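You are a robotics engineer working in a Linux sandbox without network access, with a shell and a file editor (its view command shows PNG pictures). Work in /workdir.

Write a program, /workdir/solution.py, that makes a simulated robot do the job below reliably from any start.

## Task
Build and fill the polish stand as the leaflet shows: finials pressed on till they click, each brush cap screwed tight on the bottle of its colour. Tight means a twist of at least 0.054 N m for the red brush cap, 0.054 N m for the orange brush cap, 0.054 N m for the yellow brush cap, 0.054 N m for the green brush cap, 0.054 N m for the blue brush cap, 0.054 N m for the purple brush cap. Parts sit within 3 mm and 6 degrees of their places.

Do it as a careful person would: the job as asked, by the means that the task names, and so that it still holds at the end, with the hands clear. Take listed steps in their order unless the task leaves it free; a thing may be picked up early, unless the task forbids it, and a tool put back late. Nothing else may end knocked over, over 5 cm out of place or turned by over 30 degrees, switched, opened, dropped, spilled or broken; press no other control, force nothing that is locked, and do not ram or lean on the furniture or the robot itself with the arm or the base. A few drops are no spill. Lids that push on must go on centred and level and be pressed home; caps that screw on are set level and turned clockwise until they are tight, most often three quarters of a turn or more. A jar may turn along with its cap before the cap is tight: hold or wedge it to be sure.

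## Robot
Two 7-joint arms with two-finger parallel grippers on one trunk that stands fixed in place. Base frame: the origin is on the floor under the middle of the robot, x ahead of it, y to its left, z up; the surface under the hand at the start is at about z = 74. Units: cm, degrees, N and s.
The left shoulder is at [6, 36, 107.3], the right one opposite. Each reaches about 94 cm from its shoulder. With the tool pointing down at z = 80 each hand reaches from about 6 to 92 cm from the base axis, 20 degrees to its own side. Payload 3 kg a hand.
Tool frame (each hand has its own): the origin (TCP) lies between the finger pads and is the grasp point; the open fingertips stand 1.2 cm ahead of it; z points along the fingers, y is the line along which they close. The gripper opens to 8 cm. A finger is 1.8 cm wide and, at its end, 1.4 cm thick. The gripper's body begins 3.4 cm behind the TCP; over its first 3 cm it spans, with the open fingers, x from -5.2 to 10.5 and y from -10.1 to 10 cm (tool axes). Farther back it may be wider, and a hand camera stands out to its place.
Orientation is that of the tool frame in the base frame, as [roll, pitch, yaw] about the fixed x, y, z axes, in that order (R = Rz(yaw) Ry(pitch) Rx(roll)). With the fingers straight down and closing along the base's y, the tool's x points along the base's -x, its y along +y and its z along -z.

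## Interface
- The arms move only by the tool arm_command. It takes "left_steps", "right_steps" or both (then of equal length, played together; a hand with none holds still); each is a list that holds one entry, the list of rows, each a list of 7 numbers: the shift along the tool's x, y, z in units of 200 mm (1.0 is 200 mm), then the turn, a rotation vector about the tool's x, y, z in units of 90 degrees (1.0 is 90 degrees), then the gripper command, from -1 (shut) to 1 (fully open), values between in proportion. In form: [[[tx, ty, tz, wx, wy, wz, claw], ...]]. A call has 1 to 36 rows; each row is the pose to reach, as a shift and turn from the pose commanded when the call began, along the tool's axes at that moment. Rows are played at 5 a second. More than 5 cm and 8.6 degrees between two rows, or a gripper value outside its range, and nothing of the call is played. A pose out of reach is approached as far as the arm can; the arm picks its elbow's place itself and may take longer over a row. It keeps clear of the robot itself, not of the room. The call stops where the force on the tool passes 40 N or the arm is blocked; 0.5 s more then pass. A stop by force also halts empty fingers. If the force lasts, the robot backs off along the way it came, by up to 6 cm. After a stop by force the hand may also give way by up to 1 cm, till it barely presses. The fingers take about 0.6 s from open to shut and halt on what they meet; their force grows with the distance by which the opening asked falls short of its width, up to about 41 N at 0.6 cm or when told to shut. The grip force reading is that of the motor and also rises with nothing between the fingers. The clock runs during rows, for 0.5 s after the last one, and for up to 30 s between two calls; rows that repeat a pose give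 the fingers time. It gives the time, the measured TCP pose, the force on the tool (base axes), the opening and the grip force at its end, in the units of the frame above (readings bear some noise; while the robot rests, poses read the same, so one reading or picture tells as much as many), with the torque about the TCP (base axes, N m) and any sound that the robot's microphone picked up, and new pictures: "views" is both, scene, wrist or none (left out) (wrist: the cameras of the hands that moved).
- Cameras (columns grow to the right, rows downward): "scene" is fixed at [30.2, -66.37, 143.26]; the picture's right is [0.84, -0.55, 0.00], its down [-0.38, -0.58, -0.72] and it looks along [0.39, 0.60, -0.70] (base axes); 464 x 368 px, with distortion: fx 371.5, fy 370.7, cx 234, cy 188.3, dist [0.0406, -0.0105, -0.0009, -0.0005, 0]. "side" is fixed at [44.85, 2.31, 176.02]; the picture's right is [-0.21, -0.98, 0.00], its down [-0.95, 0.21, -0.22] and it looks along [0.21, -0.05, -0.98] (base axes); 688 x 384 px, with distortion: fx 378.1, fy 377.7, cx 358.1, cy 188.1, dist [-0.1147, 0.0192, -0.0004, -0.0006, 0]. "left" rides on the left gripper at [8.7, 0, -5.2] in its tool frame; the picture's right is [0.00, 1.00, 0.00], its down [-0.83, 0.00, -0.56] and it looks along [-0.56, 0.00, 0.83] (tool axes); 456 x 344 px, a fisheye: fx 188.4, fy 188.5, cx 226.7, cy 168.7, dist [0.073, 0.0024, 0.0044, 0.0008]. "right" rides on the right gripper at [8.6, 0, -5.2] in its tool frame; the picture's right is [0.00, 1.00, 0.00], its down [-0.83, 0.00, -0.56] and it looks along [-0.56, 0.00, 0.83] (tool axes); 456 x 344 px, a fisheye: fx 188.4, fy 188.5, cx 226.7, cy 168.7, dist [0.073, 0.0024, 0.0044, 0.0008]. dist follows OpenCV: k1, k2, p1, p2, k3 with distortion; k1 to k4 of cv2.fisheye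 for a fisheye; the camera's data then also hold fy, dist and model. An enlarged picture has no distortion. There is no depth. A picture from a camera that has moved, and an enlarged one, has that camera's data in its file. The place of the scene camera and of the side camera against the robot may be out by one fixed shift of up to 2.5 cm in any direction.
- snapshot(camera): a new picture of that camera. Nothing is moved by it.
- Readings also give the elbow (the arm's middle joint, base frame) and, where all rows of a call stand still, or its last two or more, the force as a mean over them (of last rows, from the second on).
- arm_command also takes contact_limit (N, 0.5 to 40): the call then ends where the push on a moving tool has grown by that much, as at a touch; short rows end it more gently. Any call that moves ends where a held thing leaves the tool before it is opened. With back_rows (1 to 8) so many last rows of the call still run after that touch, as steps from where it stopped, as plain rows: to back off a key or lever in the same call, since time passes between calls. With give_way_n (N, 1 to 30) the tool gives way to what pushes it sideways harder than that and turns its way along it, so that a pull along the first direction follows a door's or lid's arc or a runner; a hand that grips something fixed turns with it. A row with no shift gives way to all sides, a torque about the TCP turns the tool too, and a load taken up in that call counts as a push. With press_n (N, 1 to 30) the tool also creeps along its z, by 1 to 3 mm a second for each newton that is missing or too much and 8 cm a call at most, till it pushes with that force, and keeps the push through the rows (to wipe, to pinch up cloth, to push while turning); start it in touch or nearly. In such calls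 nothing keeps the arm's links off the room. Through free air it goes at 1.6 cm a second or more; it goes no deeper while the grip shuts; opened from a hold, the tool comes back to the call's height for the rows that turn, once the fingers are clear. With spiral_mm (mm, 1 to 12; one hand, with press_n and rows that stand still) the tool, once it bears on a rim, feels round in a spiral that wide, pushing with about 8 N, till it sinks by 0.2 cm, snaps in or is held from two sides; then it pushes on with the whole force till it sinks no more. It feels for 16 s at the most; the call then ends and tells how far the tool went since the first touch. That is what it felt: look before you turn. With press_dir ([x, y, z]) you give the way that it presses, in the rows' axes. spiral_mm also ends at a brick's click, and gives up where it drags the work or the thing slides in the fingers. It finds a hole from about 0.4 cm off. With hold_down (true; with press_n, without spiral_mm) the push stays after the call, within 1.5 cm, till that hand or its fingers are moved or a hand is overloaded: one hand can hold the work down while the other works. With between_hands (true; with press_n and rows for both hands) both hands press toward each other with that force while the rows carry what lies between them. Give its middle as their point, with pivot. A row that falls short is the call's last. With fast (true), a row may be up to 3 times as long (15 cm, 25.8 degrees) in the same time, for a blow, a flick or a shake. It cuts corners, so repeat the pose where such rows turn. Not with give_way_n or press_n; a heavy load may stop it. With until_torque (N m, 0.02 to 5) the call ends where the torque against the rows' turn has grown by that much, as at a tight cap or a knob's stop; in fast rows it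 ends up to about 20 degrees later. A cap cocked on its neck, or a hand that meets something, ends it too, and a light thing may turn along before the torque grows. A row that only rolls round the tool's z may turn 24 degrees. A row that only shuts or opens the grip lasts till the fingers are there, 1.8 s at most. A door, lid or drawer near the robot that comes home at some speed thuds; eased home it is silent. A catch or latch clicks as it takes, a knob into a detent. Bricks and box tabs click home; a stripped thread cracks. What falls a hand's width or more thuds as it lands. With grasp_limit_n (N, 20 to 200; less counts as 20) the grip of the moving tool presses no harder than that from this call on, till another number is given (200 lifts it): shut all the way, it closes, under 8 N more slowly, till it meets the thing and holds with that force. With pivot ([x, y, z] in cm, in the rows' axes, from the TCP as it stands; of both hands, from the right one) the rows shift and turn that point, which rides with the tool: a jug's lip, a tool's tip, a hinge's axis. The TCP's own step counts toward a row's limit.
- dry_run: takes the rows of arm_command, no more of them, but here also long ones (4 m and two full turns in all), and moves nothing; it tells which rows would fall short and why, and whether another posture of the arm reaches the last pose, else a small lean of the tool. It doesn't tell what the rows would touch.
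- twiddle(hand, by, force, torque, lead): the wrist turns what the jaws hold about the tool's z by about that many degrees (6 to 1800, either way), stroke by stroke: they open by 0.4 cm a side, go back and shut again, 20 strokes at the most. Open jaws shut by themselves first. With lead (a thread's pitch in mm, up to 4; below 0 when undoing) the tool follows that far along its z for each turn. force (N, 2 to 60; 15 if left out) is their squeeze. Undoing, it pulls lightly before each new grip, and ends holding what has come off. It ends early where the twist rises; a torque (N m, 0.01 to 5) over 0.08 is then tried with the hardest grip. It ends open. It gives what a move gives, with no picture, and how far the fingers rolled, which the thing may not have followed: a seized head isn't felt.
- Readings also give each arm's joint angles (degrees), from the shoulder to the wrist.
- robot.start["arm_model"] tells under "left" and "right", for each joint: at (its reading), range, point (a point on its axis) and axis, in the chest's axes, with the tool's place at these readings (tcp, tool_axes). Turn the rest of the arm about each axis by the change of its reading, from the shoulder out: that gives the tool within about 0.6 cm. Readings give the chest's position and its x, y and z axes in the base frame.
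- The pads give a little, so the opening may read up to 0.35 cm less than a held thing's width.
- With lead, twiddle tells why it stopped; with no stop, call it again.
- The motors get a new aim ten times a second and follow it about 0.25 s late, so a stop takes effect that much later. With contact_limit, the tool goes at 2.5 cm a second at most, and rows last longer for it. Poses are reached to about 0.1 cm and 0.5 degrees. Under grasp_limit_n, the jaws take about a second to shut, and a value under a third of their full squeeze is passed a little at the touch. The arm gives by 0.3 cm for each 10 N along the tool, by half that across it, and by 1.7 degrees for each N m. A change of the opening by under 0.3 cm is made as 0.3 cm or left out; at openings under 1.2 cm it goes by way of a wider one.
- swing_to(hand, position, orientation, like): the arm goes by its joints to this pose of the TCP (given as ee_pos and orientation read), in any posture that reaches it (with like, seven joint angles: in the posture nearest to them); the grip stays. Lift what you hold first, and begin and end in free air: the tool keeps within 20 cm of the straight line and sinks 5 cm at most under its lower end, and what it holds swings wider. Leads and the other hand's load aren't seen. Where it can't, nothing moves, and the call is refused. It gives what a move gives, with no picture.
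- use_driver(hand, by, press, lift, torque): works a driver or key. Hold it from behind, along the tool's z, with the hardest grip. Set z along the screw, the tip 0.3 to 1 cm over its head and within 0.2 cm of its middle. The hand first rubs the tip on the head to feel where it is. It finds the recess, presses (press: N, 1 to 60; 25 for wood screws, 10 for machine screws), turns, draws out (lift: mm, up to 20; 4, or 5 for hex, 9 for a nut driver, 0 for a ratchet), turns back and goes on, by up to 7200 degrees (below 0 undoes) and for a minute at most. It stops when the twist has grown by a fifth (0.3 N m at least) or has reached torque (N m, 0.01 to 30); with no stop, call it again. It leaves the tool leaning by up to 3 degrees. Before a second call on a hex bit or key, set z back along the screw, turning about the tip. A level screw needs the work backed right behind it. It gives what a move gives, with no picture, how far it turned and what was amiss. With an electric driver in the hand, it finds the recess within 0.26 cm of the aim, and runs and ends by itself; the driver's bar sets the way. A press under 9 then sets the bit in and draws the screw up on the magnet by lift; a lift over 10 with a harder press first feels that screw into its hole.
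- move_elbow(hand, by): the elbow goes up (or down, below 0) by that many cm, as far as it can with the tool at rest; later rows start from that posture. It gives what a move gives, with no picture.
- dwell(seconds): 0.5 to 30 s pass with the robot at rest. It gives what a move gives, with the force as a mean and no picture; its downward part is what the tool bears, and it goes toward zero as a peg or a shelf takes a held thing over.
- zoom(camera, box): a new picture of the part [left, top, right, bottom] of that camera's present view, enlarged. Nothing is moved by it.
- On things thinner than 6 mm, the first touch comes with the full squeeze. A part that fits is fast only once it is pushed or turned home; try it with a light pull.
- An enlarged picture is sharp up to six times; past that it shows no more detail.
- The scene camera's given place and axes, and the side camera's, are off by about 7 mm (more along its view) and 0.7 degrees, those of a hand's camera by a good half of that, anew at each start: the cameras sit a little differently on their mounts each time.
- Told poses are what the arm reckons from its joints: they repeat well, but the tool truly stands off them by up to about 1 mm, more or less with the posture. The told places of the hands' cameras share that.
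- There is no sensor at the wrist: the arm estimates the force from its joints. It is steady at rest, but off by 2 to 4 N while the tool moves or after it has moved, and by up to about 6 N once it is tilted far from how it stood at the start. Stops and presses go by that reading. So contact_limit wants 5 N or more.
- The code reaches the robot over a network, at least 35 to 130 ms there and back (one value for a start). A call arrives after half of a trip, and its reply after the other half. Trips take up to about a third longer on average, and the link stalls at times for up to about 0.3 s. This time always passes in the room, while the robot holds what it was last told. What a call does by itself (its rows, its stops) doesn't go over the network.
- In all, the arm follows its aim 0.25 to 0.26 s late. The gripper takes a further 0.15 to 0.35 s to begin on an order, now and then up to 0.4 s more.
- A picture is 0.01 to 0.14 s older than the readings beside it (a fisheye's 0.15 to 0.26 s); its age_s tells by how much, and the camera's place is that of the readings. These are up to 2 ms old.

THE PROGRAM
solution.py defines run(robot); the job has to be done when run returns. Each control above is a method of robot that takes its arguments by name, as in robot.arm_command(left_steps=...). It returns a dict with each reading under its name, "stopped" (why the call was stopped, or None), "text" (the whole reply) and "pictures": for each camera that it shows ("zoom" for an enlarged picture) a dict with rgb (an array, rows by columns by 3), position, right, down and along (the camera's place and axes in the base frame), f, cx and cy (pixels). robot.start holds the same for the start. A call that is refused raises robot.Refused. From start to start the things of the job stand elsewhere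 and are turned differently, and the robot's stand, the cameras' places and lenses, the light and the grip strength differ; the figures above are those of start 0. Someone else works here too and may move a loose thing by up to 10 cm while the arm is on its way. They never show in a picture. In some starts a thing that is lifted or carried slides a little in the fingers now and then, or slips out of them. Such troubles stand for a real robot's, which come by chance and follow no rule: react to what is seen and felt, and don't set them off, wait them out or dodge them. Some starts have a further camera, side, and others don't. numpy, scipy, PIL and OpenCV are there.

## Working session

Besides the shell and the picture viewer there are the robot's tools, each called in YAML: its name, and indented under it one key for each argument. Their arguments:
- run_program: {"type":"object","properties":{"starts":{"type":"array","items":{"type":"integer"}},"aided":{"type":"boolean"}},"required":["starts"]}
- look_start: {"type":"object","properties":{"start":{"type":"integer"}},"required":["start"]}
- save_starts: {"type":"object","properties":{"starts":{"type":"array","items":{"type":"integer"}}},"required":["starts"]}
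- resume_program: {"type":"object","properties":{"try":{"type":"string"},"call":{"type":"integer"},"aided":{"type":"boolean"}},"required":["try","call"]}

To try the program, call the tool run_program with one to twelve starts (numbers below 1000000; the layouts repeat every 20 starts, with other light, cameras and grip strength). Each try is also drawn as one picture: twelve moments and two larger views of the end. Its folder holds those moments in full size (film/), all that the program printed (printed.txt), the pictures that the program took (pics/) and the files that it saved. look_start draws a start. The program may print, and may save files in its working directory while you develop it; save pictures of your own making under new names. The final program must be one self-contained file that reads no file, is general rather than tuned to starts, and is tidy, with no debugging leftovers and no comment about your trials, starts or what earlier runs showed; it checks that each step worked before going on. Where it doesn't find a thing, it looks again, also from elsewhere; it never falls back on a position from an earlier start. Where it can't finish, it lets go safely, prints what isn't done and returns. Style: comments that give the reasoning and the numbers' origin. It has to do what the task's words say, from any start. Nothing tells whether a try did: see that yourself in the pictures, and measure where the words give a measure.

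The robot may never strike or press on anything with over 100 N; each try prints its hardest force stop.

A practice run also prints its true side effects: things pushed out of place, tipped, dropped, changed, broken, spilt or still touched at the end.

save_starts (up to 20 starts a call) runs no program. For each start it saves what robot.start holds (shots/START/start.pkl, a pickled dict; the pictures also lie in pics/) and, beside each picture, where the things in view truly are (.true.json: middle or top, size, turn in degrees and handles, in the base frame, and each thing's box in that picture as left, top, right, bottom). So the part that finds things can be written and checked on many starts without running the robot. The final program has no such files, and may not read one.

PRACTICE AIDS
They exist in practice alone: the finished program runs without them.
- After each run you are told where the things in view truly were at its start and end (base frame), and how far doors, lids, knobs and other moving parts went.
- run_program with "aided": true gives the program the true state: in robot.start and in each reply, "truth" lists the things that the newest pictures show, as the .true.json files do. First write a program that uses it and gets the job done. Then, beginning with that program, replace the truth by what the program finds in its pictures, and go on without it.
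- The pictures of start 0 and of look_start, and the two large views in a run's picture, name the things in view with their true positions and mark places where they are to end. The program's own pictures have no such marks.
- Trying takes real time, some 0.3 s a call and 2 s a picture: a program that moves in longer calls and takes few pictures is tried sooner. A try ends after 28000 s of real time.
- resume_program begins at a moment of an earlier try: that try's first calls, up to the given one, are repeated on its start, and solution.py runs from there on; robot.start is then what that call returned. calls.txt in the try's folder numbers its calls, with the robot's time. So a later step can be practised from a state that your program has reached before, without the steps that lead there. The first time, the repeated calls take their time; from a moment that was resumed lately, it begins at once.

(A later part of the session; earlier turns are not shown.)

```bash
cd /workdir && ls && wc -l src/*.py dev/*.py && cat build.py && cat src/a_geometry.py src/b_shapes.py src/c_parts.py
```

```text
build.py
dev
mont.py
pics
reach.py
runs
shots
solution.py
src
start0
tr.py
v
    67 src/a_geometry.py
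   154 src/b_shapes.py
   103 src/c_parts.py
   153 src/d_vision.py
   171 src/e_search.py
   210 src/f_arm.py
    65 src/g_plan.py
   166 src/h_scene.py
   176 src/i_job.py
    59 dev/base0.py
    26 dev/e1.py
    39 dev/e2.py
    32 dev/e3.py
    44 dev/e4.py
    20 dev/e5.py
    70 dev/hook.py
    11 dev/lf.py
    17 dev/m1.py
     9 dev/m2.py
    25 dev/m3.py
    44 dev/m4.py
   107 dev/meas.py
    32 dev/off.py
    10 dev/pv.py
    26 dev/rp.py
     4 dev/sub.py
    18 dev/t1.py
    23 dev/t2.py
    55 dev/t3.py
    55 dev/t4.py
    31 dev/t5.py
    32 dev/t6.py
    28 dev/t7.py
     7 dev/u1.py
     7 dev/u2.py
     8 dev/u3.py
    19 dev/u4.py
    16 dev/x1.py
    10 dev/x2.py
    10 dev/x3.py
    14 dev/x4.py
    11 dev/x5.py
  2184 total
import sys,glob,base64,zlib
"build.py final | build.py dev [experiment.py [state.pkl]]"
src=''.join(open(f).read() for f in sorted(glob.glob('/workdir/src/[a-z]*_*.py')))
if sys.argv[1]!='final':
    src+=open('/workdir/dev/hook.py').read()
    if len(sys.argv)>3: src+='\nSTATE=%r\n'%base64.b64encode(zlib.compress(open(sys.argv[3],'rb').read()))
    if len(sys.argv)>2: src+=open(sys.argv[2]).read()
else: src=src.rstrip()+'\n'
compile(src,'solution.py','exec'); open('/workdir/solution.py','w').write(src)
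import collections
import functools
import itertools
import math

import cv2
import numpy as np
from numpy.linalg import inv
from scipy.spatial.transform import Rotation

# ----------------------------------------------------------------------------------------------
# Poses are 4 x 4 matrices; lengths are in cm and angles in degrees throughout.
# ----------------------------------------------------------------------------------------------

TABLE = 74.0  # height of the table top, from the task sheet
X, Y, Z = np.eye(3)


def pose(position=(0, 0, 0), rotation=np.eye(3)):
    T = np.eye(4)
    T[:3, :3], T[:3, 3] = rotation, position
    return T


def shift(x=0.0, y=0.0, z=0.0):
    return pose((x, y, z))


def turn(vector):
    """A turn given as a rotation vector."""
    return pose(rotation=Rotation.from_rotvec(vector, degrees=True).as_matrix())


def turn_of(T):
    """The rotation vector of a pose."""
    return Rotation.from_matrix(T[:3, :3]).as_rotvec(degrees=True)


def apply(T, points):
    return points @ T[:3, :3].T + T[:3, 3]


def screw(step):
    """A small shift (three numbers) and turn (three more) as a pose."""
    return pose(step[:3]) @ turn(step[3:])


def unit(v):
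    return v / (np.linalg.norm(v, axis=-1, keepdims=True) + 1e-12)


def norm(v):
    return float(np.linalg.norm(v))


def wrap(angle):
    return (angle + 180) % 360 - 180


def spread(low, high, step):
    """Evenly spaced values from low to high, about one step apart."""
    return np.linspace(low, high, max(2, round((high - low) / step) + 1))


def grid(*axes):
    return np.stack(np.meshgrid(*axes, indexing="ij"), -1).reshape(-1, len(axes))


# ----------------------------------------------------------------------------------------------
# Shapes. One model per kind of thing serves for finding it, measuring it and keeping clear of it.
# ----------------------------------------------------------------------------------------------

# A solid is the room between five pairs of planes, which makes a box or an eight-sided prism.
FACES = np.array([X, Y, Z, unit(X + Y), unit(X - Y)])


class Shape:
    """Geometry in the thing's own frame: z up from its underside, x along its length.

    turns lists the turns about z that leave it looking the same; step is the spacing of the
    points that stand for its surface.
    """

    def __init__(self, turns=(0,), step=1.0):
        self.turns, self.step = turns, step
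        self.centres, self.halves = np.zeros((0, 3)), np.zeros((0, 5))
        self.edges = np.zeros((0, 16))  # point, tangent, two normals, rounding, two weights, solid
        self.limbs = np.zeros((0, 8))  # axis x, y, radius, z, normal r, normal z, side, solid
        self.skin = np.zeros((0, 7))  # point, normal, solid
        self.painted = []  # the solids that have the thing's own colour

    def solid(self, centre, half, is_round=False):
        corner = half[0] if is_round else (half[0] + half[1]) / math.sqrt(2)
        self.centres = np.vstack([self.centres, centre])
        self.halves = np.vstack([self.halves, [*half, corner, corner]])
        return self

    def _rows(self, *columns):
        count = max(len(c) for c in columns if np.ndim(c) == 2)
        columns += (len(self.centres) - 1,)
        return np.hstack([np.broadcast_to(c, (count, np.size(c) if np.ndim(c) < 2 else c.shape[1]))
                          for c in columns])

    def edge(self, points, tangent, first, second, rounding=0.0, weights=(1, 0.3)):
        """An edge between faces with these normals. Seen as an outline it is sharp; seen as a
        crease between two lit faces it is soft, hence a weight for either case."""
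        core = points - rounding * (first + second)
        self.edges = np.vstack([self.edges, self._rows(core, tangent, first, second, rounding, weights)])

    def line(self, start, end, first, second, rounding=0.0, weights=(1, 0.3)):
        start, end = np.array(start, float), np.array(end, float)
        length = norm(end - start)
        inset = min(0.3, length / 4) / length  # corners are rounded, so stay off them
        along = spread(inset, 1 - inset, 0.6 * self.step / length)[:, None]
        self.edge(start + along * (end - start), unit(end - start), first, second, rounding, weights)

    def frame(self, x, y, z, hx, hy, face=Z, outward=1, rounding=0.0, weights=(1, 0.3)):
        """The rim of a rectangle: of a block, or with outward = -1 of a hole."""
        for side, along, reach, half in ((X, Y, hx, hy), (Y, X, hy, hx)):
            for sign in (-1, 1):
                middle = np.array([x, y, z]) + sign * reach * side
                self.line(middle - half * along, middle + half * along, face, outward * sign * side,
                          rounding, weights)

    def ring(self, x, y, z, radius, face=Z, outward=1, rounding=0.0, weights=(1, 0.3)):
        """The rim of a circle; without a face it is a painted band."""
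        angle = np.radians(np.arange(0, 360, 15))
        out = np.c_[np.cos(angle), np.sin(angle), 0 * angle]
        self.edge([x, y, z] + radius * out, np.cross(Z, out), out if face is None else face,
                  outward * out, rounding, weights)

    def box(self, hx, hy, bottom, top, rounding=0.1, painted=True, foot=0.3):
        half, centre = np.array([hx, hy, (top - bottom) / 2]), np.array([0, 0, (top + bottom) / 2])
        self.solid(centre, half)
        self.painted += [len(self.centres) - 1] * painted
        self.frame(0, 0, top, hx, hy, Z, 1, rounding)
        self.frame(0, 0, bottom, hx, hy, -Z, 1, rounding, (foot, 0.3))  # shadow blurs the foot
        for sx, sy in itertools.product((-1, 1), repeat=2):
            self.line((sx * hx, sy * hy, bottom), (sx * hx, sy * hy, top), sx * X, sy * Y, rounding)
        for axis, sign in itertools.product(range(3), (-1, 1)):
            inner = np.maximum(half - 0.25, half / 2)
            spans = [[sign * half[k]] if k == axis else spread(-inner[k], inner[k], self.step)
                     for k in range(3)]
            self.skin = np.vstack([self.skin, self._rows(centre + grid(*spans), sign * FACES[axis])])
        return self

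    def lathe(self, x, y, profile, rounding=0.0, painted=True, foot=0.3):
        """A round body with this profile of (radius, height), from the bottom up."""
        (low_r, bottom), (top_r, top) = profile[0], profile[-1]
        widest = max(r for r, _ in profile)
        self.solid((x, y, (top + bottom) / 2), (widest, widest, (top - bottom) / 2), True)
        self.painted += [len(self.centres) - 1] * painted
        angle = np.radians(np.arange(0, 360, 30))
        out = np.c_[np.cos(angle), np.sin(angle), 0 * angle]
        for (r0, z0), (r1, z1) in zip(profile, profile[1:]):
            nr, nz = unit(np.array([z1 - z0, r0 - r1]))
            for f in spread(0.12, 0.88, 0.3 / (z1 - z0)):
                r, z = r0 + f * (r1 - r0), z0 + f * (z1 - z0)
                self.limbs = np.vstack([self.limbs, self._rows(x, y, r, z, nr, nz, np.array([[-1], [1]]))])
                self.skin = np.vstack([self.skin, self._rows([x, y, z] + r * out, nr * out + nz * Z)])
        self.skin = np.vstack([self.skin, self._rows([x, y, top] + 0.6 * top_r * out, Z)])
        self.ring(x, y, top, top_r, Z, 1, rounding)
        self.ring(x, y, bottom, low_r, -Z, 1, 0.0, (foot, 0.3))
        return self

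    def bare(self, where):
        """Leaves out the surface points of holes and labels, where the colour is not to be seen."""
        self.skin = self.skin[~where(*self.skin[:, :3].T)]

    def outline(self, eye):
        """The edges that face an eye: points, tangents, outward normals (zero for creases),
        weights and the solid of each."""
        core, tangent, first, second = np.split(self.edges[:, :12], 4, axis=1)
        rounding, as_outline, as_crease, solid = self.edges[:, 12:].T
        sight = unit(eye - core)
        lit_first, lit_second = (first * sight).sum(1) > 0.02, (second * sight).sum(1) > 0.02
        crease = (lit_first & lit_second)[:, None]
        middle, across = unit(first + second), unit(np.cross(tangent, sight))
        across *= np.sign((across * middle).sum(1))[:, None]
        points = core + rounding[:, None] * np.where(crease, middle, across)
        weight = np.where(crease[:, 0], as_crease, as_outline) * (lit_first | lit_second)

        # The outline of a round body runs where its normal is square to the line of sight.
        x, y, radius, z, nr, nz, side, limb_solid = self.limbs.T
        cosine = (radius - nz * (eye[2] - z) / nr) / (np.hypot(eye[0] - x, eye[1] - y) + 1e-9)
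        angle = np.arctan2(eye[1] - y, eye[0] - x) + side * np.arccos(np.clip(cosine, -1, 1))
        out = np.c_[np.cos(angle), np.sin(angle), 0 * angle]
        nr, nz = nr[:, None], nz[:, None]
        result = (np.vstack([points, np.c_[x, y, z] + radius[:, None] * out]),
                  np.vstack([tangent, nr * Z - nz * out]),
                  np.vstack([across * ~crease, nr * out + nz * Z]),
                  np.r_[weight, abs(cosine) < 0.95], np.r_[solid, limb_solid].astype(int))
        return [column[result[3] > 0] for column in result]

    def distances(self, points):
        """How far each point lies outside the shape (a little short beside corners)."""
        offsets = abs((points @ FACES.T)[:, None] - self.centres @ FACES.T)
        return (offsets - self.halves).max(2).min(1)

    def cloud(self):
        """Points all over the surface, the edges among them."""
        edges = self.edges[:, :3] + self.edges[:, 12:13] * (self.edges[:, 6:9] + self.edges[:, 9:12])
        return np.vstack([edges, self.skin[:, :3]])

    def corners(self):
        signs = grid((-1, 1), (-1, 1), (-1, 1))
        return self.centres[:, None] + signs * self.halves[:, None, :3]

    def hides(self, eye, points, own_solid=None, grow=0.06):
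        """Which points it covers from the eye. The last 0.4 cm of each line of sight are left out,
        so that a thing does not hide what merely stands on it."""
        sight = points - eye
        sight = (sight - 0.4 * unit(sight)) @ FACES.T + 1e-9
        start = (self.centres - eye) @ FACES.T
        one, other = ((start + s * (self.halves + grow)) / sight[:, None] for s in (-1, 1))
        enter, leave = np.minimum(one, other).max(2), np.maximum(one, other).min(2)
        hit = (enter < leave) & (enter < 1) & (enter > 0)
        if own_solid is not None:
            hit[np.arange(len(points)), own_solid] = False
        return hit.any(1)


# The parts' sizes were measured in enlarged pictures from the hand cameras. In the slab's frame x
# points to the right and y to the back, as one stands before the finished stand.
D = dict(slab_x=11.8, slab_y=8.0, slab_r=0.1, post_r=0.4, tip_r=0.29, tip_l=0.3, post_z=7.98, pin_z=3.89, slot_x=7.06, slot_w=0.25, slot_y=6.2,
         bar_x=11.19, bar_y=2.29, bar_r=0.09, hole=0.46, hole_r=0.05, well=1.37, well_r=0.05, bar_z=1.4, riser_z=3.4,
         fin_r=0.8, fin_z1=1.34, fin_r2=0.5, fin_z=1.82,
         bot=1.31, bot_r=0.27, bot_z=3.62, neck=0.615, bore=0.378, neck_z=4.7, lab_x=0.9, lab_0=1.92, lab_1=3.03, foot=1.29, foot_z=0.14,
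         cap_r=0.9, cap_r2=0.85, cap_z=3.57, cap_rr=0.11, band=0.42, rack_x=12.7, rack_y=2.2, rack_z=3.4, rack_r=0.03,
         hold_x=8.0, hold_y=2.5, hold_z=2.95, sign_x=7.0, sign_z=16.5, sign_t=0.2)
SLAB_HEIGHT, RISER_HEIGHT, BAR_HEIGHT = 2.2, 3.4, 1.4
POST_X, POST_Y, PIN_Y, SLOT_Y = 9.8, 1.2, -5.0, 6.2
POST_TOP, PIN_TOP = 8.0, 3.9
WELL_PITCH, WELL_HALF = 6.0, 1.37
RACK_HEIGHT, RACK_PITCH = 3.4, 4.2
STEM = 2.8
ROUND = tuple(range(0, 360, 15))


def slab_shape():
    shape = Shape((0,), 1.5).box(D['slab_x'], D['slab_y'], 0, SLAB_HEIGHT, D['slab_r'])
    shape.frame(0, D['slot_y'], SLAB_HEIGHT, D['slot_x'], D['slot_w'], Z, -1, 0.0, (1, 0))
    for x, (y, top) in itertools.product((-POST_X, POST_X), ((POST_Y, D['post_z']), (PIN_Y, D['pin_z']))):
        shape.lathe(x, y, [(D['post_r'], SLAB_HEIGHT), (D['post_r'], top - D['tip_l']), (D['tip_r'], top)], painted=False)
    return shape


def beam_shape(height, wells):
    shape = Shape((0, 180), 1.0).box(D['bar_x'], D['bar_y'], 0, height, D['bar_r'])
    for x in (-POST_X, POST_X):
        shape.ring(x, 0, height, D['hole'], Z, -1, D['hole_r'], (0.5, 0.3))
    for well in wells:
        shape.frame(well, 0, height, D['well'], D['well'], Z, -1, D['well_r'])
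        shape.bare(lambda x, y, z: (abs(x - well) < WELL_HALF + 0.2) & (abs(y) < WELL_HALF + 0.2))
    return shape


def finial_shape():
    return Shape(ROUND, 0.4).lathe(0, 0, [(D['fin_r'], 0), (D['fin_r'], D['fin_z1']), (D['fin_r2'], D['fin_z'])])


def bottle_shape():
    shape = Shape((0, 90, 180, 270), 0.5).box(D['bot'], D['bot'], 0, D['bot_z'], D['bot_r'], foot=0)
    shape.frame(0, 0, D['foot_z'], D['foot'], D['foot'], -Z, 1, 0.03, (0.5, 0.3))
    for out in (X, Y, -X, -Y):
        left, right = (D['bot'] * out + s * D['lab_x'] * np.cross(Z, out) for s in (-1, 1))
        label = [left + D['lab_0'] * Z, right + D['lab_0'] * Z, right + D['lab_1'] * Z, left + D['lab_1'] * Z]
        for k in range(4):
            shape.line(label[k - 1], label[k], out, out, 0.0, (0, 1))
    shape.bare(lambda x, y, z: (abs(z - 2.5) < 0.75) | (np.hypot(x, y) < 0.8))
    shape.lathe(0, 0, [(D['neck'], D['bot_z']), (D['neck'], D['neck_z'])], painted=False)
    shape.ring(0, 0, D['neck_z'], D['bore'], Z, -1, 0.0, (1, 0.7))
    return shape


def cap_shape(stem):
    shape = Shape(ROUND, 0.5).lathe(0, 0, [(D['cap_r'], 0), (D['cap_r2'], D['cap_z'])], D['cap_rr'])
    shape.ring(0, 0, D['band'], D['cap_r'], None, weights=(0, 0.4))
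    if stem:
        shape.lathe(0, 0, [(0.08, -STEM), (0.2, -2.3), (0.19, -1.6), (0.16, -1.5), (0.16, 0)], painted=False, foot=0.5)
        shape.ring(0, 0, -1.55, 0.16, None, weights=(0, 0.5))  # where the black brush begins
    return shape


def leaflet_shape():
    return Shape((0,), 2.0).box(21.0, 0.05, 0, 29.7, 0.0, foot=1)


def make_shapes():
    return dict(slab=slab_shape(), riser=beam_shape(D['riser_z'], ()), bar=beam_shape(D['bar_z'], (-WELL_PITCH, 0, WELL_PITCH)),
                finial=finial_shape(), bottle=bottle_shape(), cap=cap_shape(True), knob=cap_shape(False),
                rack=Shape((0, 180), 1.0).box(D['rack_x'], D['rack_y'], 0, D['rack_z'], D['rack_r']),
                holder=Shape((0, 180), 1.0).box(D['hold_x'], D['hold_y'], 0, D['hold_z'], D['rack_r']),
                sign=Shape((0,), 1.0).box(D['sign_x'], D['sign_t'], 0, D['sign_z'], 0.03, foot=1), leaflet=leaflet_shape(),
                board=Shape((0, 180), 1.0).box(D['sign_x'], D['sign_t'], 0, 13.95, 0.03, foot=1))


SHAPES = make_shapes()


@functools.cache
def hand_shape(gap):
    """The hand in the tool frame: sizes from the task sheet, the fingers' taper from pictures."""
    shape = Shape()
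    blocks = [(-2.4, 2.4, -10.1, 10.1, -6.0, -3.4), (-2.9, 2.9, -10.1, 10.1, -11.0, -6.0),  # body
              (-5.2, -2.0, -1.4, 1.4, -8.3, -4.6),  # cable block
              (7.3, 10.8, -1.3, 1.3, -8.4, -5.0), (2.0, 8.0, -1.3, 1.3, -10.3, -7.0)]  # camera, stalk
    for side in (-1, 1):
        for half, inner, outer, back, front in ((0.9, 0, 1.45, -0.75, 1.2), (1.1, 0.2, 2.0, -1.6, -0.75),
                                                (1.15, 0.3, 2.6, -3.4, -1.6)):
            blocks.append((-half, half, *sorted(side * (gap / 2 + y) for y in (inner, outer)), back, front))
    for block in np.reshape(blocks, (-1, 3, 2)):
        shape.solid(block.mean(1), (block[:, 1] - block[:, 0]) / 2)
    return shape.solid((0, 0, -19.0), (5.0, 5.0, 8.0), True)  # wrist


class Thing:
    """Something on the table. Its pose T is None while its place is not known."""

    def __init__(self, kind, colour, name=None, T=None):
        self.kind, self.colour, self.name, self.T = kind, colour, name or kind, T
        self.shape = SHAPES[kind]
        self.base = None  # the thing that it sits on or in
```

```bash
cd /workdir && cat src/d_vision.py src/e_search.py
```

```text
# ----------------------------------------------------------------------------------------------
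# Pictures and measuring.
# ----------------------------------------------------------------------------------------------

GAMMA = 2.2  # pictures are blurred in linear light, so edges are unbiased only there


def camera_pose(picture):
    axes = np.c_[picture["right"], picture["down"], picture["along"]]
    return pose(picture["position"], Rotation.from_matrix(axes).as_matrix())


class View:
    """An enlarged picture from a hand's camera, which is a plain pinhole picture.

    The true camera pose is sag @ told @ eye.error: the arm's own error in this posture, the pose
    that the robot tells, and the error of the camera's mount.
    """

    def __init__(self, picture, eye, gap):
        self.eye, self.told, self.sag = eye, camera_pose(picture), np.eye(4)
        self.focal, self.centre = picture["f"], np.array([picture["cx"], picture["cy"]]) - 0.5
        self.image = cv2.GaussianBlur((picture["rgb"].astype(np.float32) / 255) ** GAMMA, (0, 0), 0.8)
        self.size = np.array(self.image.shape[1::-1])
        self.hand = hand_shape(gap)
        self.maps = {}

    @property
    def camera(self):
        return self.sag @ self.told @ self.eye.error

    @property
    def tool(self):
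        return self.sag @ self.told @ inv(self.eye.mount)

    def project(self, points):
        local = apply(inv(self.camera), points)
        return local[..., :2] / np.maximum(local[..., 2:], 1e-3) * self.focal + self.centre

    def inside(self, pixels, border=5):
        return ((pixels > border) & (pixels < self.size - 1 - border)).all(-1)

    def unhidden(self, points, things, owner=None, solids=None):
        """Which points lie in the picture with neither a thing nor the fingers in front."""
        eye = self.camera[:3, 3]
        seen = self.inside(self.project(points))
        local = inv(self.tool)
        seen[seen] = ~self.hand.hides(apply(local, eye), apply(local, points[seen]), grow=0.15)
        for thing in things:
            if seen.any():
                local = inv(thing.T)
                seen[seen] = ~thing.shape.hides(apply(local, eye), apply(local, points[seen]),
                                                solids[seen] if thing is owner else None)
        return seen

    def edges(self, thing, things):
        """The thing's edges that should show: points, tangents and weights."""
        points, tangents, _, weights, solids = thing.shape.outline(apply(inv(thing.T), self.camera[:3, 3]))
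        points, tangents = apply(thing.T, points), tangents @ thing.T[:3, :3].T
        seen = self.unhidden(points, things, thing, solids)
        return points[seen], tangents[seen], weights[seen]

    def match(self, points, tangents, reach):
        """Looks across each edge, up to reach pixels, for the step in colour that it makes.
        Gives the direction of the search, how far off the step lies and how distinct it is."""
        pixels = self.project(points)
        along = unit(self.project(points + 0.01 * tangents) - pixels)
        across = np.c_[-along[:, 1], along[:, 0]]
        offsets = np.arange(-reach - 1.5, reach + 1.6, 0.5)
        profile = 0
        for k in (-3, -1.5, 0, 1.5, 3):  # the mean along the edge evens out the grain
            at = (pixels[:, None] + across[:, None] * offsets[:, None] + k * along[:, None]).astype(np.float32)
            profile += cv2.remap(self.image, at, None, cv2.INTER_LINEAR, borderMode=cv2.BORDER_REPLICATE) / 5
        profile *= 255 / GAMMA * (profile.mean(1, keepdims=True) + 0.003) ** (1 / GAMMA - 1)
        steps, offsets = np.linalg.norm(profile[:, 4:] - profile[:, :-4], axis=2), offsets[3:-3]
        before, here, after = steps[:, :-2], steps[:, 1:-1], steps[:, 2:]
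        peaks = (here >= before) & (here > after) & (here > 4)  # smaller steps are grain
        merit = peaks * np.sqrt(here) * np.exp(-(offsets / reach) ** 2)
        best = np.arange(len(points)), merit.argmax(1)
        a, b, c = before[best], here[best], after[best]
        offset = offsets[best[1]] + 0.25 * (a - c) / np.minimum(a - 2 * b + c, -1e-6)
        found = merit[best] > 0
        return across, np.where(found, offset, 0), found * np.minimum(b / 15, 1)


class Freedom:
    """A way in which a fit may move things or cameras: along and about the axes of a frame, each
    with the spread that is expected beforehand (0 holds it still)."""

    def __init__(self, frame, spreads, things=(), views=(), eye=None):
        self.frame, self.spreads = frame, np.array(spreads, float)
        self.things, self.views, self.eye = things, views, eye
        self.total = np.zeros(6)

    def slopes(self, view, thing, points, gradient):
        """How the edges' offsets in this picture change with the six moves, or None."""
        frame, sign = self.frame, (thing in self.things) - (view in self.views)
        if view.eye is self.eye:
            frame, sign = view.camera, -1
        if not sign:
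            return None
        gradient = gradient @ frame[:3, :3]
        return sign * np.c_[gradient, np.radians(np.cross(apply(inv(frame), points), gradient))]

    def move(self, step):
        self.total += step
        motion = self.frame @ screw(step) @ inv(self.frame)
        for thing in self.things:
            thing.T = motion @ thing.T
        for view in self.views:
            view.sag = motion @ view.sag
        if self.eye:
            self.eye.error = self.eye.error @ screw(step)


def fit(views, subjects, things, freedoms, reaches=(0.4, 0.25, 0.15, 0.08, 0.05)):
    """Moves the freedoms till the subjects' edges lie on the steps in the pictures (Gauss-Newton
    with outliers damped). Each round searches within one of the reaches, in cm at the edge.
    Gives for each subject the share of its edges that were found and how many should show."""
    spreads = np.concatenate([f.spreads for f in freedoms]) + 1e-6
    for reach in reaches:
        rows, offsets, weights, widths = [], [], [], []
        support = {thing: np.zeros(2) for thing in subjects}
        for view, thing in itertools.product(views, subjects):
            points, tangents, weight = view.edges(thing, things)
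            if not len(points):
                continue
            camera = view.camera
            local = apply(inv(camera), points)
            scale = view.focal / local[:, 2:]
            width = float(np.clip(reach * np.median(scale), 2, 40))
            across, offset, distinct = view.match(points, tangents, width)
            gradient = np.c_[across, -(across * local[:, :2] / local[:, 2:]).sum(1)] * scale @ camera[:3, :3].T
            slopes = (f.slopes(view, thing, points, gradient) for f in freedoms)
            rows.append(np.hstack([np.zeros((len(points), 6)) if s is None else s for s in slopes]))
            offsets.append(offset)
            # An edge is good to half a pixel, and the models to about 0.02 cm.
            weights.append(weight * distinct / (0.5 ** 2 + (0.02 * scale[:, 0]) ** 2))
            widths.append(np.full(len(points), 0.3 * width))
            support[thing] += (weight * (distinct > 0) * (abs(offset) < 0.6 * width)).sum(), weight.sum()
        if not rows:
            break
        J, offsets, weights, widths = np.vstack(rows), *map(np.concatenate, (offsets, weights, widths))
        so_far, step = np.concatenate([f.total for f in freedoms]), np.zeros(len(spreads))
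        for _ in range(6):
            damped = weights / (1 + ((J @ step - offsets) / widths) ** 2)
            step = np.linalg.solve(J.T @ (J * damped[:, None]) + np.diag(spreads ** -2),
                                   J.T @ (damped * offsets) - so_far / spreads ** 2)
        for freedom, part in zip(freedoms, step.reshape(-1, 6)):
            freedom.move(part)
    return {thing: (found / max(count, 1e-6), count) for thing, (found, count) in support.items()}


# ----------------------------------------------------------------------------------------------
# Finding things by their colour.
# ----------------------------------------------------------------------------------------------

# Colours are judged against the table's, which takes out each camera's cast and exposure. Gloss
# and blur only pull a colour toward the table's, so its hue holds: (hue, tolerance, least strength).
HUES = dict(red=(20, 18, 0.11), orange=(52, 13, 0.12), yellow=(87, 15, 0.11), brass=(79, 19, 0.085),
            green=(178, 32, 0.07), blue=(260, 11, 0.17), purple=(287, 15, 0.11), white=(246, 22, 0.055))


PRESENT = 0.65  # evidence for a thing in its place is 0.7 to 0.95; for a look-alike it stays under this


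def ramp(value, middle, width):
    return np.clip((value - middle) / width + 0.5, 0, 1)


def colour_map(view, colour):
    """How much each pixel looks like this colour, from 0 to 1."""
    if colour not in view.maps:
        red, green, blue = cv2.split((cv2.GaussianBlur(view.image, (0, 0), 1) / view.eye.table) ** (1 / GAMMA))
        total = red + green + blue + 0.05
        redness, warmth, light = (red - green) / total, ((red + green) / 2 - blue) / total, np.log(total / 3)
        strength, hue = np.hypot(redness, warmth), np.degrees(np.arctan2(warmth, redness))
        dull = ramp(-strength, -0.17, 0.04)
        if colour == "black":
            like = dull * ramp(-light, 0.45, 0.2) * ramp(-redness, -0.012, 0.016) * ramp(-warmth - light / 25, 0.04, 0.03)
        elif colour == "brown":
            like = ramp(-strength, -0.11, 0.04) * ramp(-light, 0.35, 0.2) * ramp(redness - 0.3 * warmth, 0.015, 0.016)
        else:
            middle, tolerance, least = HUES[colour]
            like = ramp(-abs(wrap(hue - middle)), -tolerance, 6) * ramp(strength, least, 0.04)
            if colour == "white":
                like *= dull * ramp(light, -0.6, 0.2)
        view.maps[colour] = like.astype(np.float32)
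    return view.maps[colour]


def open_ground(view, thing, things):
    """The pixels in which to look for a thing: not the fingers, nor what has colours like its own."""
    mask = np.ones(view.size[::-1], np.float32)
    hulls = list(apply(view.tool, view.hand.corners()))
    for other in things:
        golden = {thing.colour, other.colour} == {"brass", "yellow"}
        if other is not thing and (other.colour == thing.colour or golden or other.kind in ("leaflet", "sign")):
            hulls += list(apply(other.T, other.shape.corners()))
        elif other.kind == "slab" and thing.colour in ("brass", "yellow"):
            hulls += list(apply(other.T, other.shape.corners()[1:]))
    for hull in hulls:
        if apply(inv(view.camera), hull)[:, 2].min() > 0.5:
            cv2.fillConvexPoly(mask, cv2.convexHull(view.project(hull).round().astype(np.int32)), 0)
    return mask


def thin(points, count):
    return points[np.unique(np.linspace(0, len(points) - 1, count).astype(int))] if len(points) else points


def likeness(view, thing, mask, T, shifts):
    """For each shift of pose T: how much of the thing's colour lies within its outline, less how
    much lies just outside. A pose that is mostly out of sight counts for less."""
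    shape, eye = thing.shape, apply(inv(T), view.camera[:3, 3])
    skin = shape.skin[np.isin(shape.skin[:, 6], shape.painted)]
    skin = skin[(unit(eye - skin[:, :3]) * skin[:, 3:6]).sum(1) > 0.25, :3]
    points, _, outward, _, solids = shape.outline(eye)
    halo = (points + 0.6 * shape.step * outward)[np.isin(solids, shape.painted) & outward.any(1)]
    means = []
    for sample in (skin, halo):
        if not len(sample):
            return np.zeros(len(shifts))
        pixels = view.project(apply(T, thin(sample, 60)) + shifts[:, None]).astype(np.float32)
        seen = cv2.remap(mask, pixels, None, cv2.INTER_NEAREST)
        like = cv2.remap(colour_map(view, thing.colour), pixels, None, cv2.INTER_LINEAR)
        means.append(((like * seen).sum(1) / (seen.sum(1) + 1e-6), seen.mean(1)))
    (inner, inner_seen), (outer, outer_seen) = means
    enough = 0.25 if thing.kind == "leaflet" else 0.65  # no one picture holds the whole leaflet
    return (inner - outer) * np.minimum(np.minimum(inner_seen, outer_seen) / enough, 1)


def sweep(view, thing, mask, T, frame, reach, step, angles):
    """The best of the poses that T takes when shifted in the frame's x-y plane and turned about
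    the frame's z: its likeness and the pose."""
    shifts = grid(spread(-reach, reach, step), spread(-reach, reach, step), [0]) @ frame[:3, :3].T
    best = (-1.0, T)
    for angle in angles:
        turned = frame @ turn(angle * Z) @ inv(frame) @ T
        scores = likeness(view, thing, mask, turned, shifts)
        if scores.max() > best[0]:
            best = (scores.max(), pose(shifts[scores.argmax()]) @ turned)
    return best


def coloured(view, thing, things):
    """The share of the thing's surface that shows its colour, and the share that is in sight."""
    skin = thing.shape.skin[np.isin(thing.shape.skin[:, 6], thing.shape.painted)]
    eye = apply(inv(thing.T), view.camera[:3, 3])
    skin = skin[(unit(eye - skin[:, :3]) * skin[:, 3:6]).sum(1) > 0.25]
    points = apply(thing.T, skin[:, :3])
    seen = view.unhidden(points, things, thing, skin[:, 6].astype(int))
    if not seen.any():
        return 0.0, 0.0
    columns, rows = view.project(points[seen]).round().astype(int).T
    return colour_map(view, thing.colour)[rows, columns].mean(), seen.mean()


def on_table(thing, reach=0.5, angle=3.0, also=()):
    """The freedom of a thing that rests on something: it may slide and turn."""
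    is_round = thing.shape.turns == ROUND and thing.T[2, 2] > 0.9
    return Freedom(pose(thing.T[:3, 3]), (reach, reach, 0, 0, 0, 0 if is_round else angle), [thing, *also])


def glimpses(view, thing, things, rests, area):
    """The poses that suit a thing's colour best in one picture, each with its likeness. rests are
    the poses, at x = y = 0, in which it may lie, each with the turns to try; area is (x from, x to,
    y from, y to)."""
    mask, step = open_ground(view, thing, things), thing.shape.step
    like = colour_map(view, thing.colour) * mask
    middle = thing.shape.centres[0] / (4 if thing.kind == "leaflet" else 1)
    block = 10 * step
    probe = grid(*[spread(-block / 2, block / 2, step)] * 2, [0])
    results = []
    for rest, angles in rests:
        found = []
        for x, y in grid(spread(*area[:2], block), spread(*area[2:], block)):
            # Most blocks hold none of the colour and need no closer look.
            pixels = view.project(apply(shift(x, y) @ rest, middle) + probe[None]).astype(np.float32)
            if cv2.remap(like, pixels, None, cv2.INTER_NEAREST).sum() > 2:
                found.append(sweep(view, thing, mask, shift(x, y) @ rest, shift(x, y), 0.6 * block, step, angles))
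        fine = (angles[1] - angles[0]) / 3 * np.arange(-2, 3) if len(angles) > 1 else [0]
        kept = []
        for score, T in sorted(found, key=lambda f: -f[0]):
            if score > 0.3 and len(kept) < 3 and all(norm(T[:3, 3] - U[:3, 3]) > 3 * step for U in kept):
                kept.append(T)
                results.append(sweep(view, thing, mask, T, pose(T[:3, 3]), step, step / 4, fine))
    return results


def weigh(views, thing, things, starts, freedom=on_table, reaches=(0.4, 0.3, 0.2, 0.12)):
    """Fits a thing to the pictures from each of these poses. Gives the best evidence, which is the
    mean of the shares of its edges and of its colour that show, and the pose that has it. Where
    too little of it is in sight to tell, the evidence is 0."""
    best = (0.0, starts[0])
    for T in starts:
        trial = Thing(thing.kind, thing.colour, T=T)
        company = [other for other in things if other is not thing] + [trial]
        support, _ = fit(views, [trial], company, [freedom(trial)], reaches)[trial]
        share, sight = np.array([coloured(view, trial, company) for view in views]).T
        if sight.max() > (0.1 if thing.kind == "leaflet" else 0.3):
            evidence = (support + (share * sight).sum() / sight.sum()) / 2
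            if evidence > best[0] + 0.01:  # among equals the earlier start is the likelier
                best = (evidence, trial.T)
    return best


def near(thing, T):
    """Starts for a fit round a pose. The long edges of a long thing fit anywhere along it."""
    steps = (0, -0.7, 0.7, -1.4, 1.4) if thing.shape.halves[0, 0] > 5 else (0,)
    return [T @ shift(x) for x in steps]


def search(views, thing, things, rests, area, freedom=on_table):
    """Looks for a thing in some pictures. Gives its pose, or None."""
    others = [other for other in things if other is not thing]
    candidates = [glimpse for view in views for glimpse in glimpses(view, thing, others, rests, area)]
    best, best_pose = 0, None
    for score, T in sorted(candidates, key=lambda c: -c[0])[:8]:
        evidence, T = weigh(views, thing, others, [T], freedom)
        if evidence > PRESENT and evidence + score / 3 > best:
            best, best_pose = evidence + score / 3, T
    return None if best_pose is None else weigh(views, thing, others, near(thing, best_pose), freedom)[1]
```

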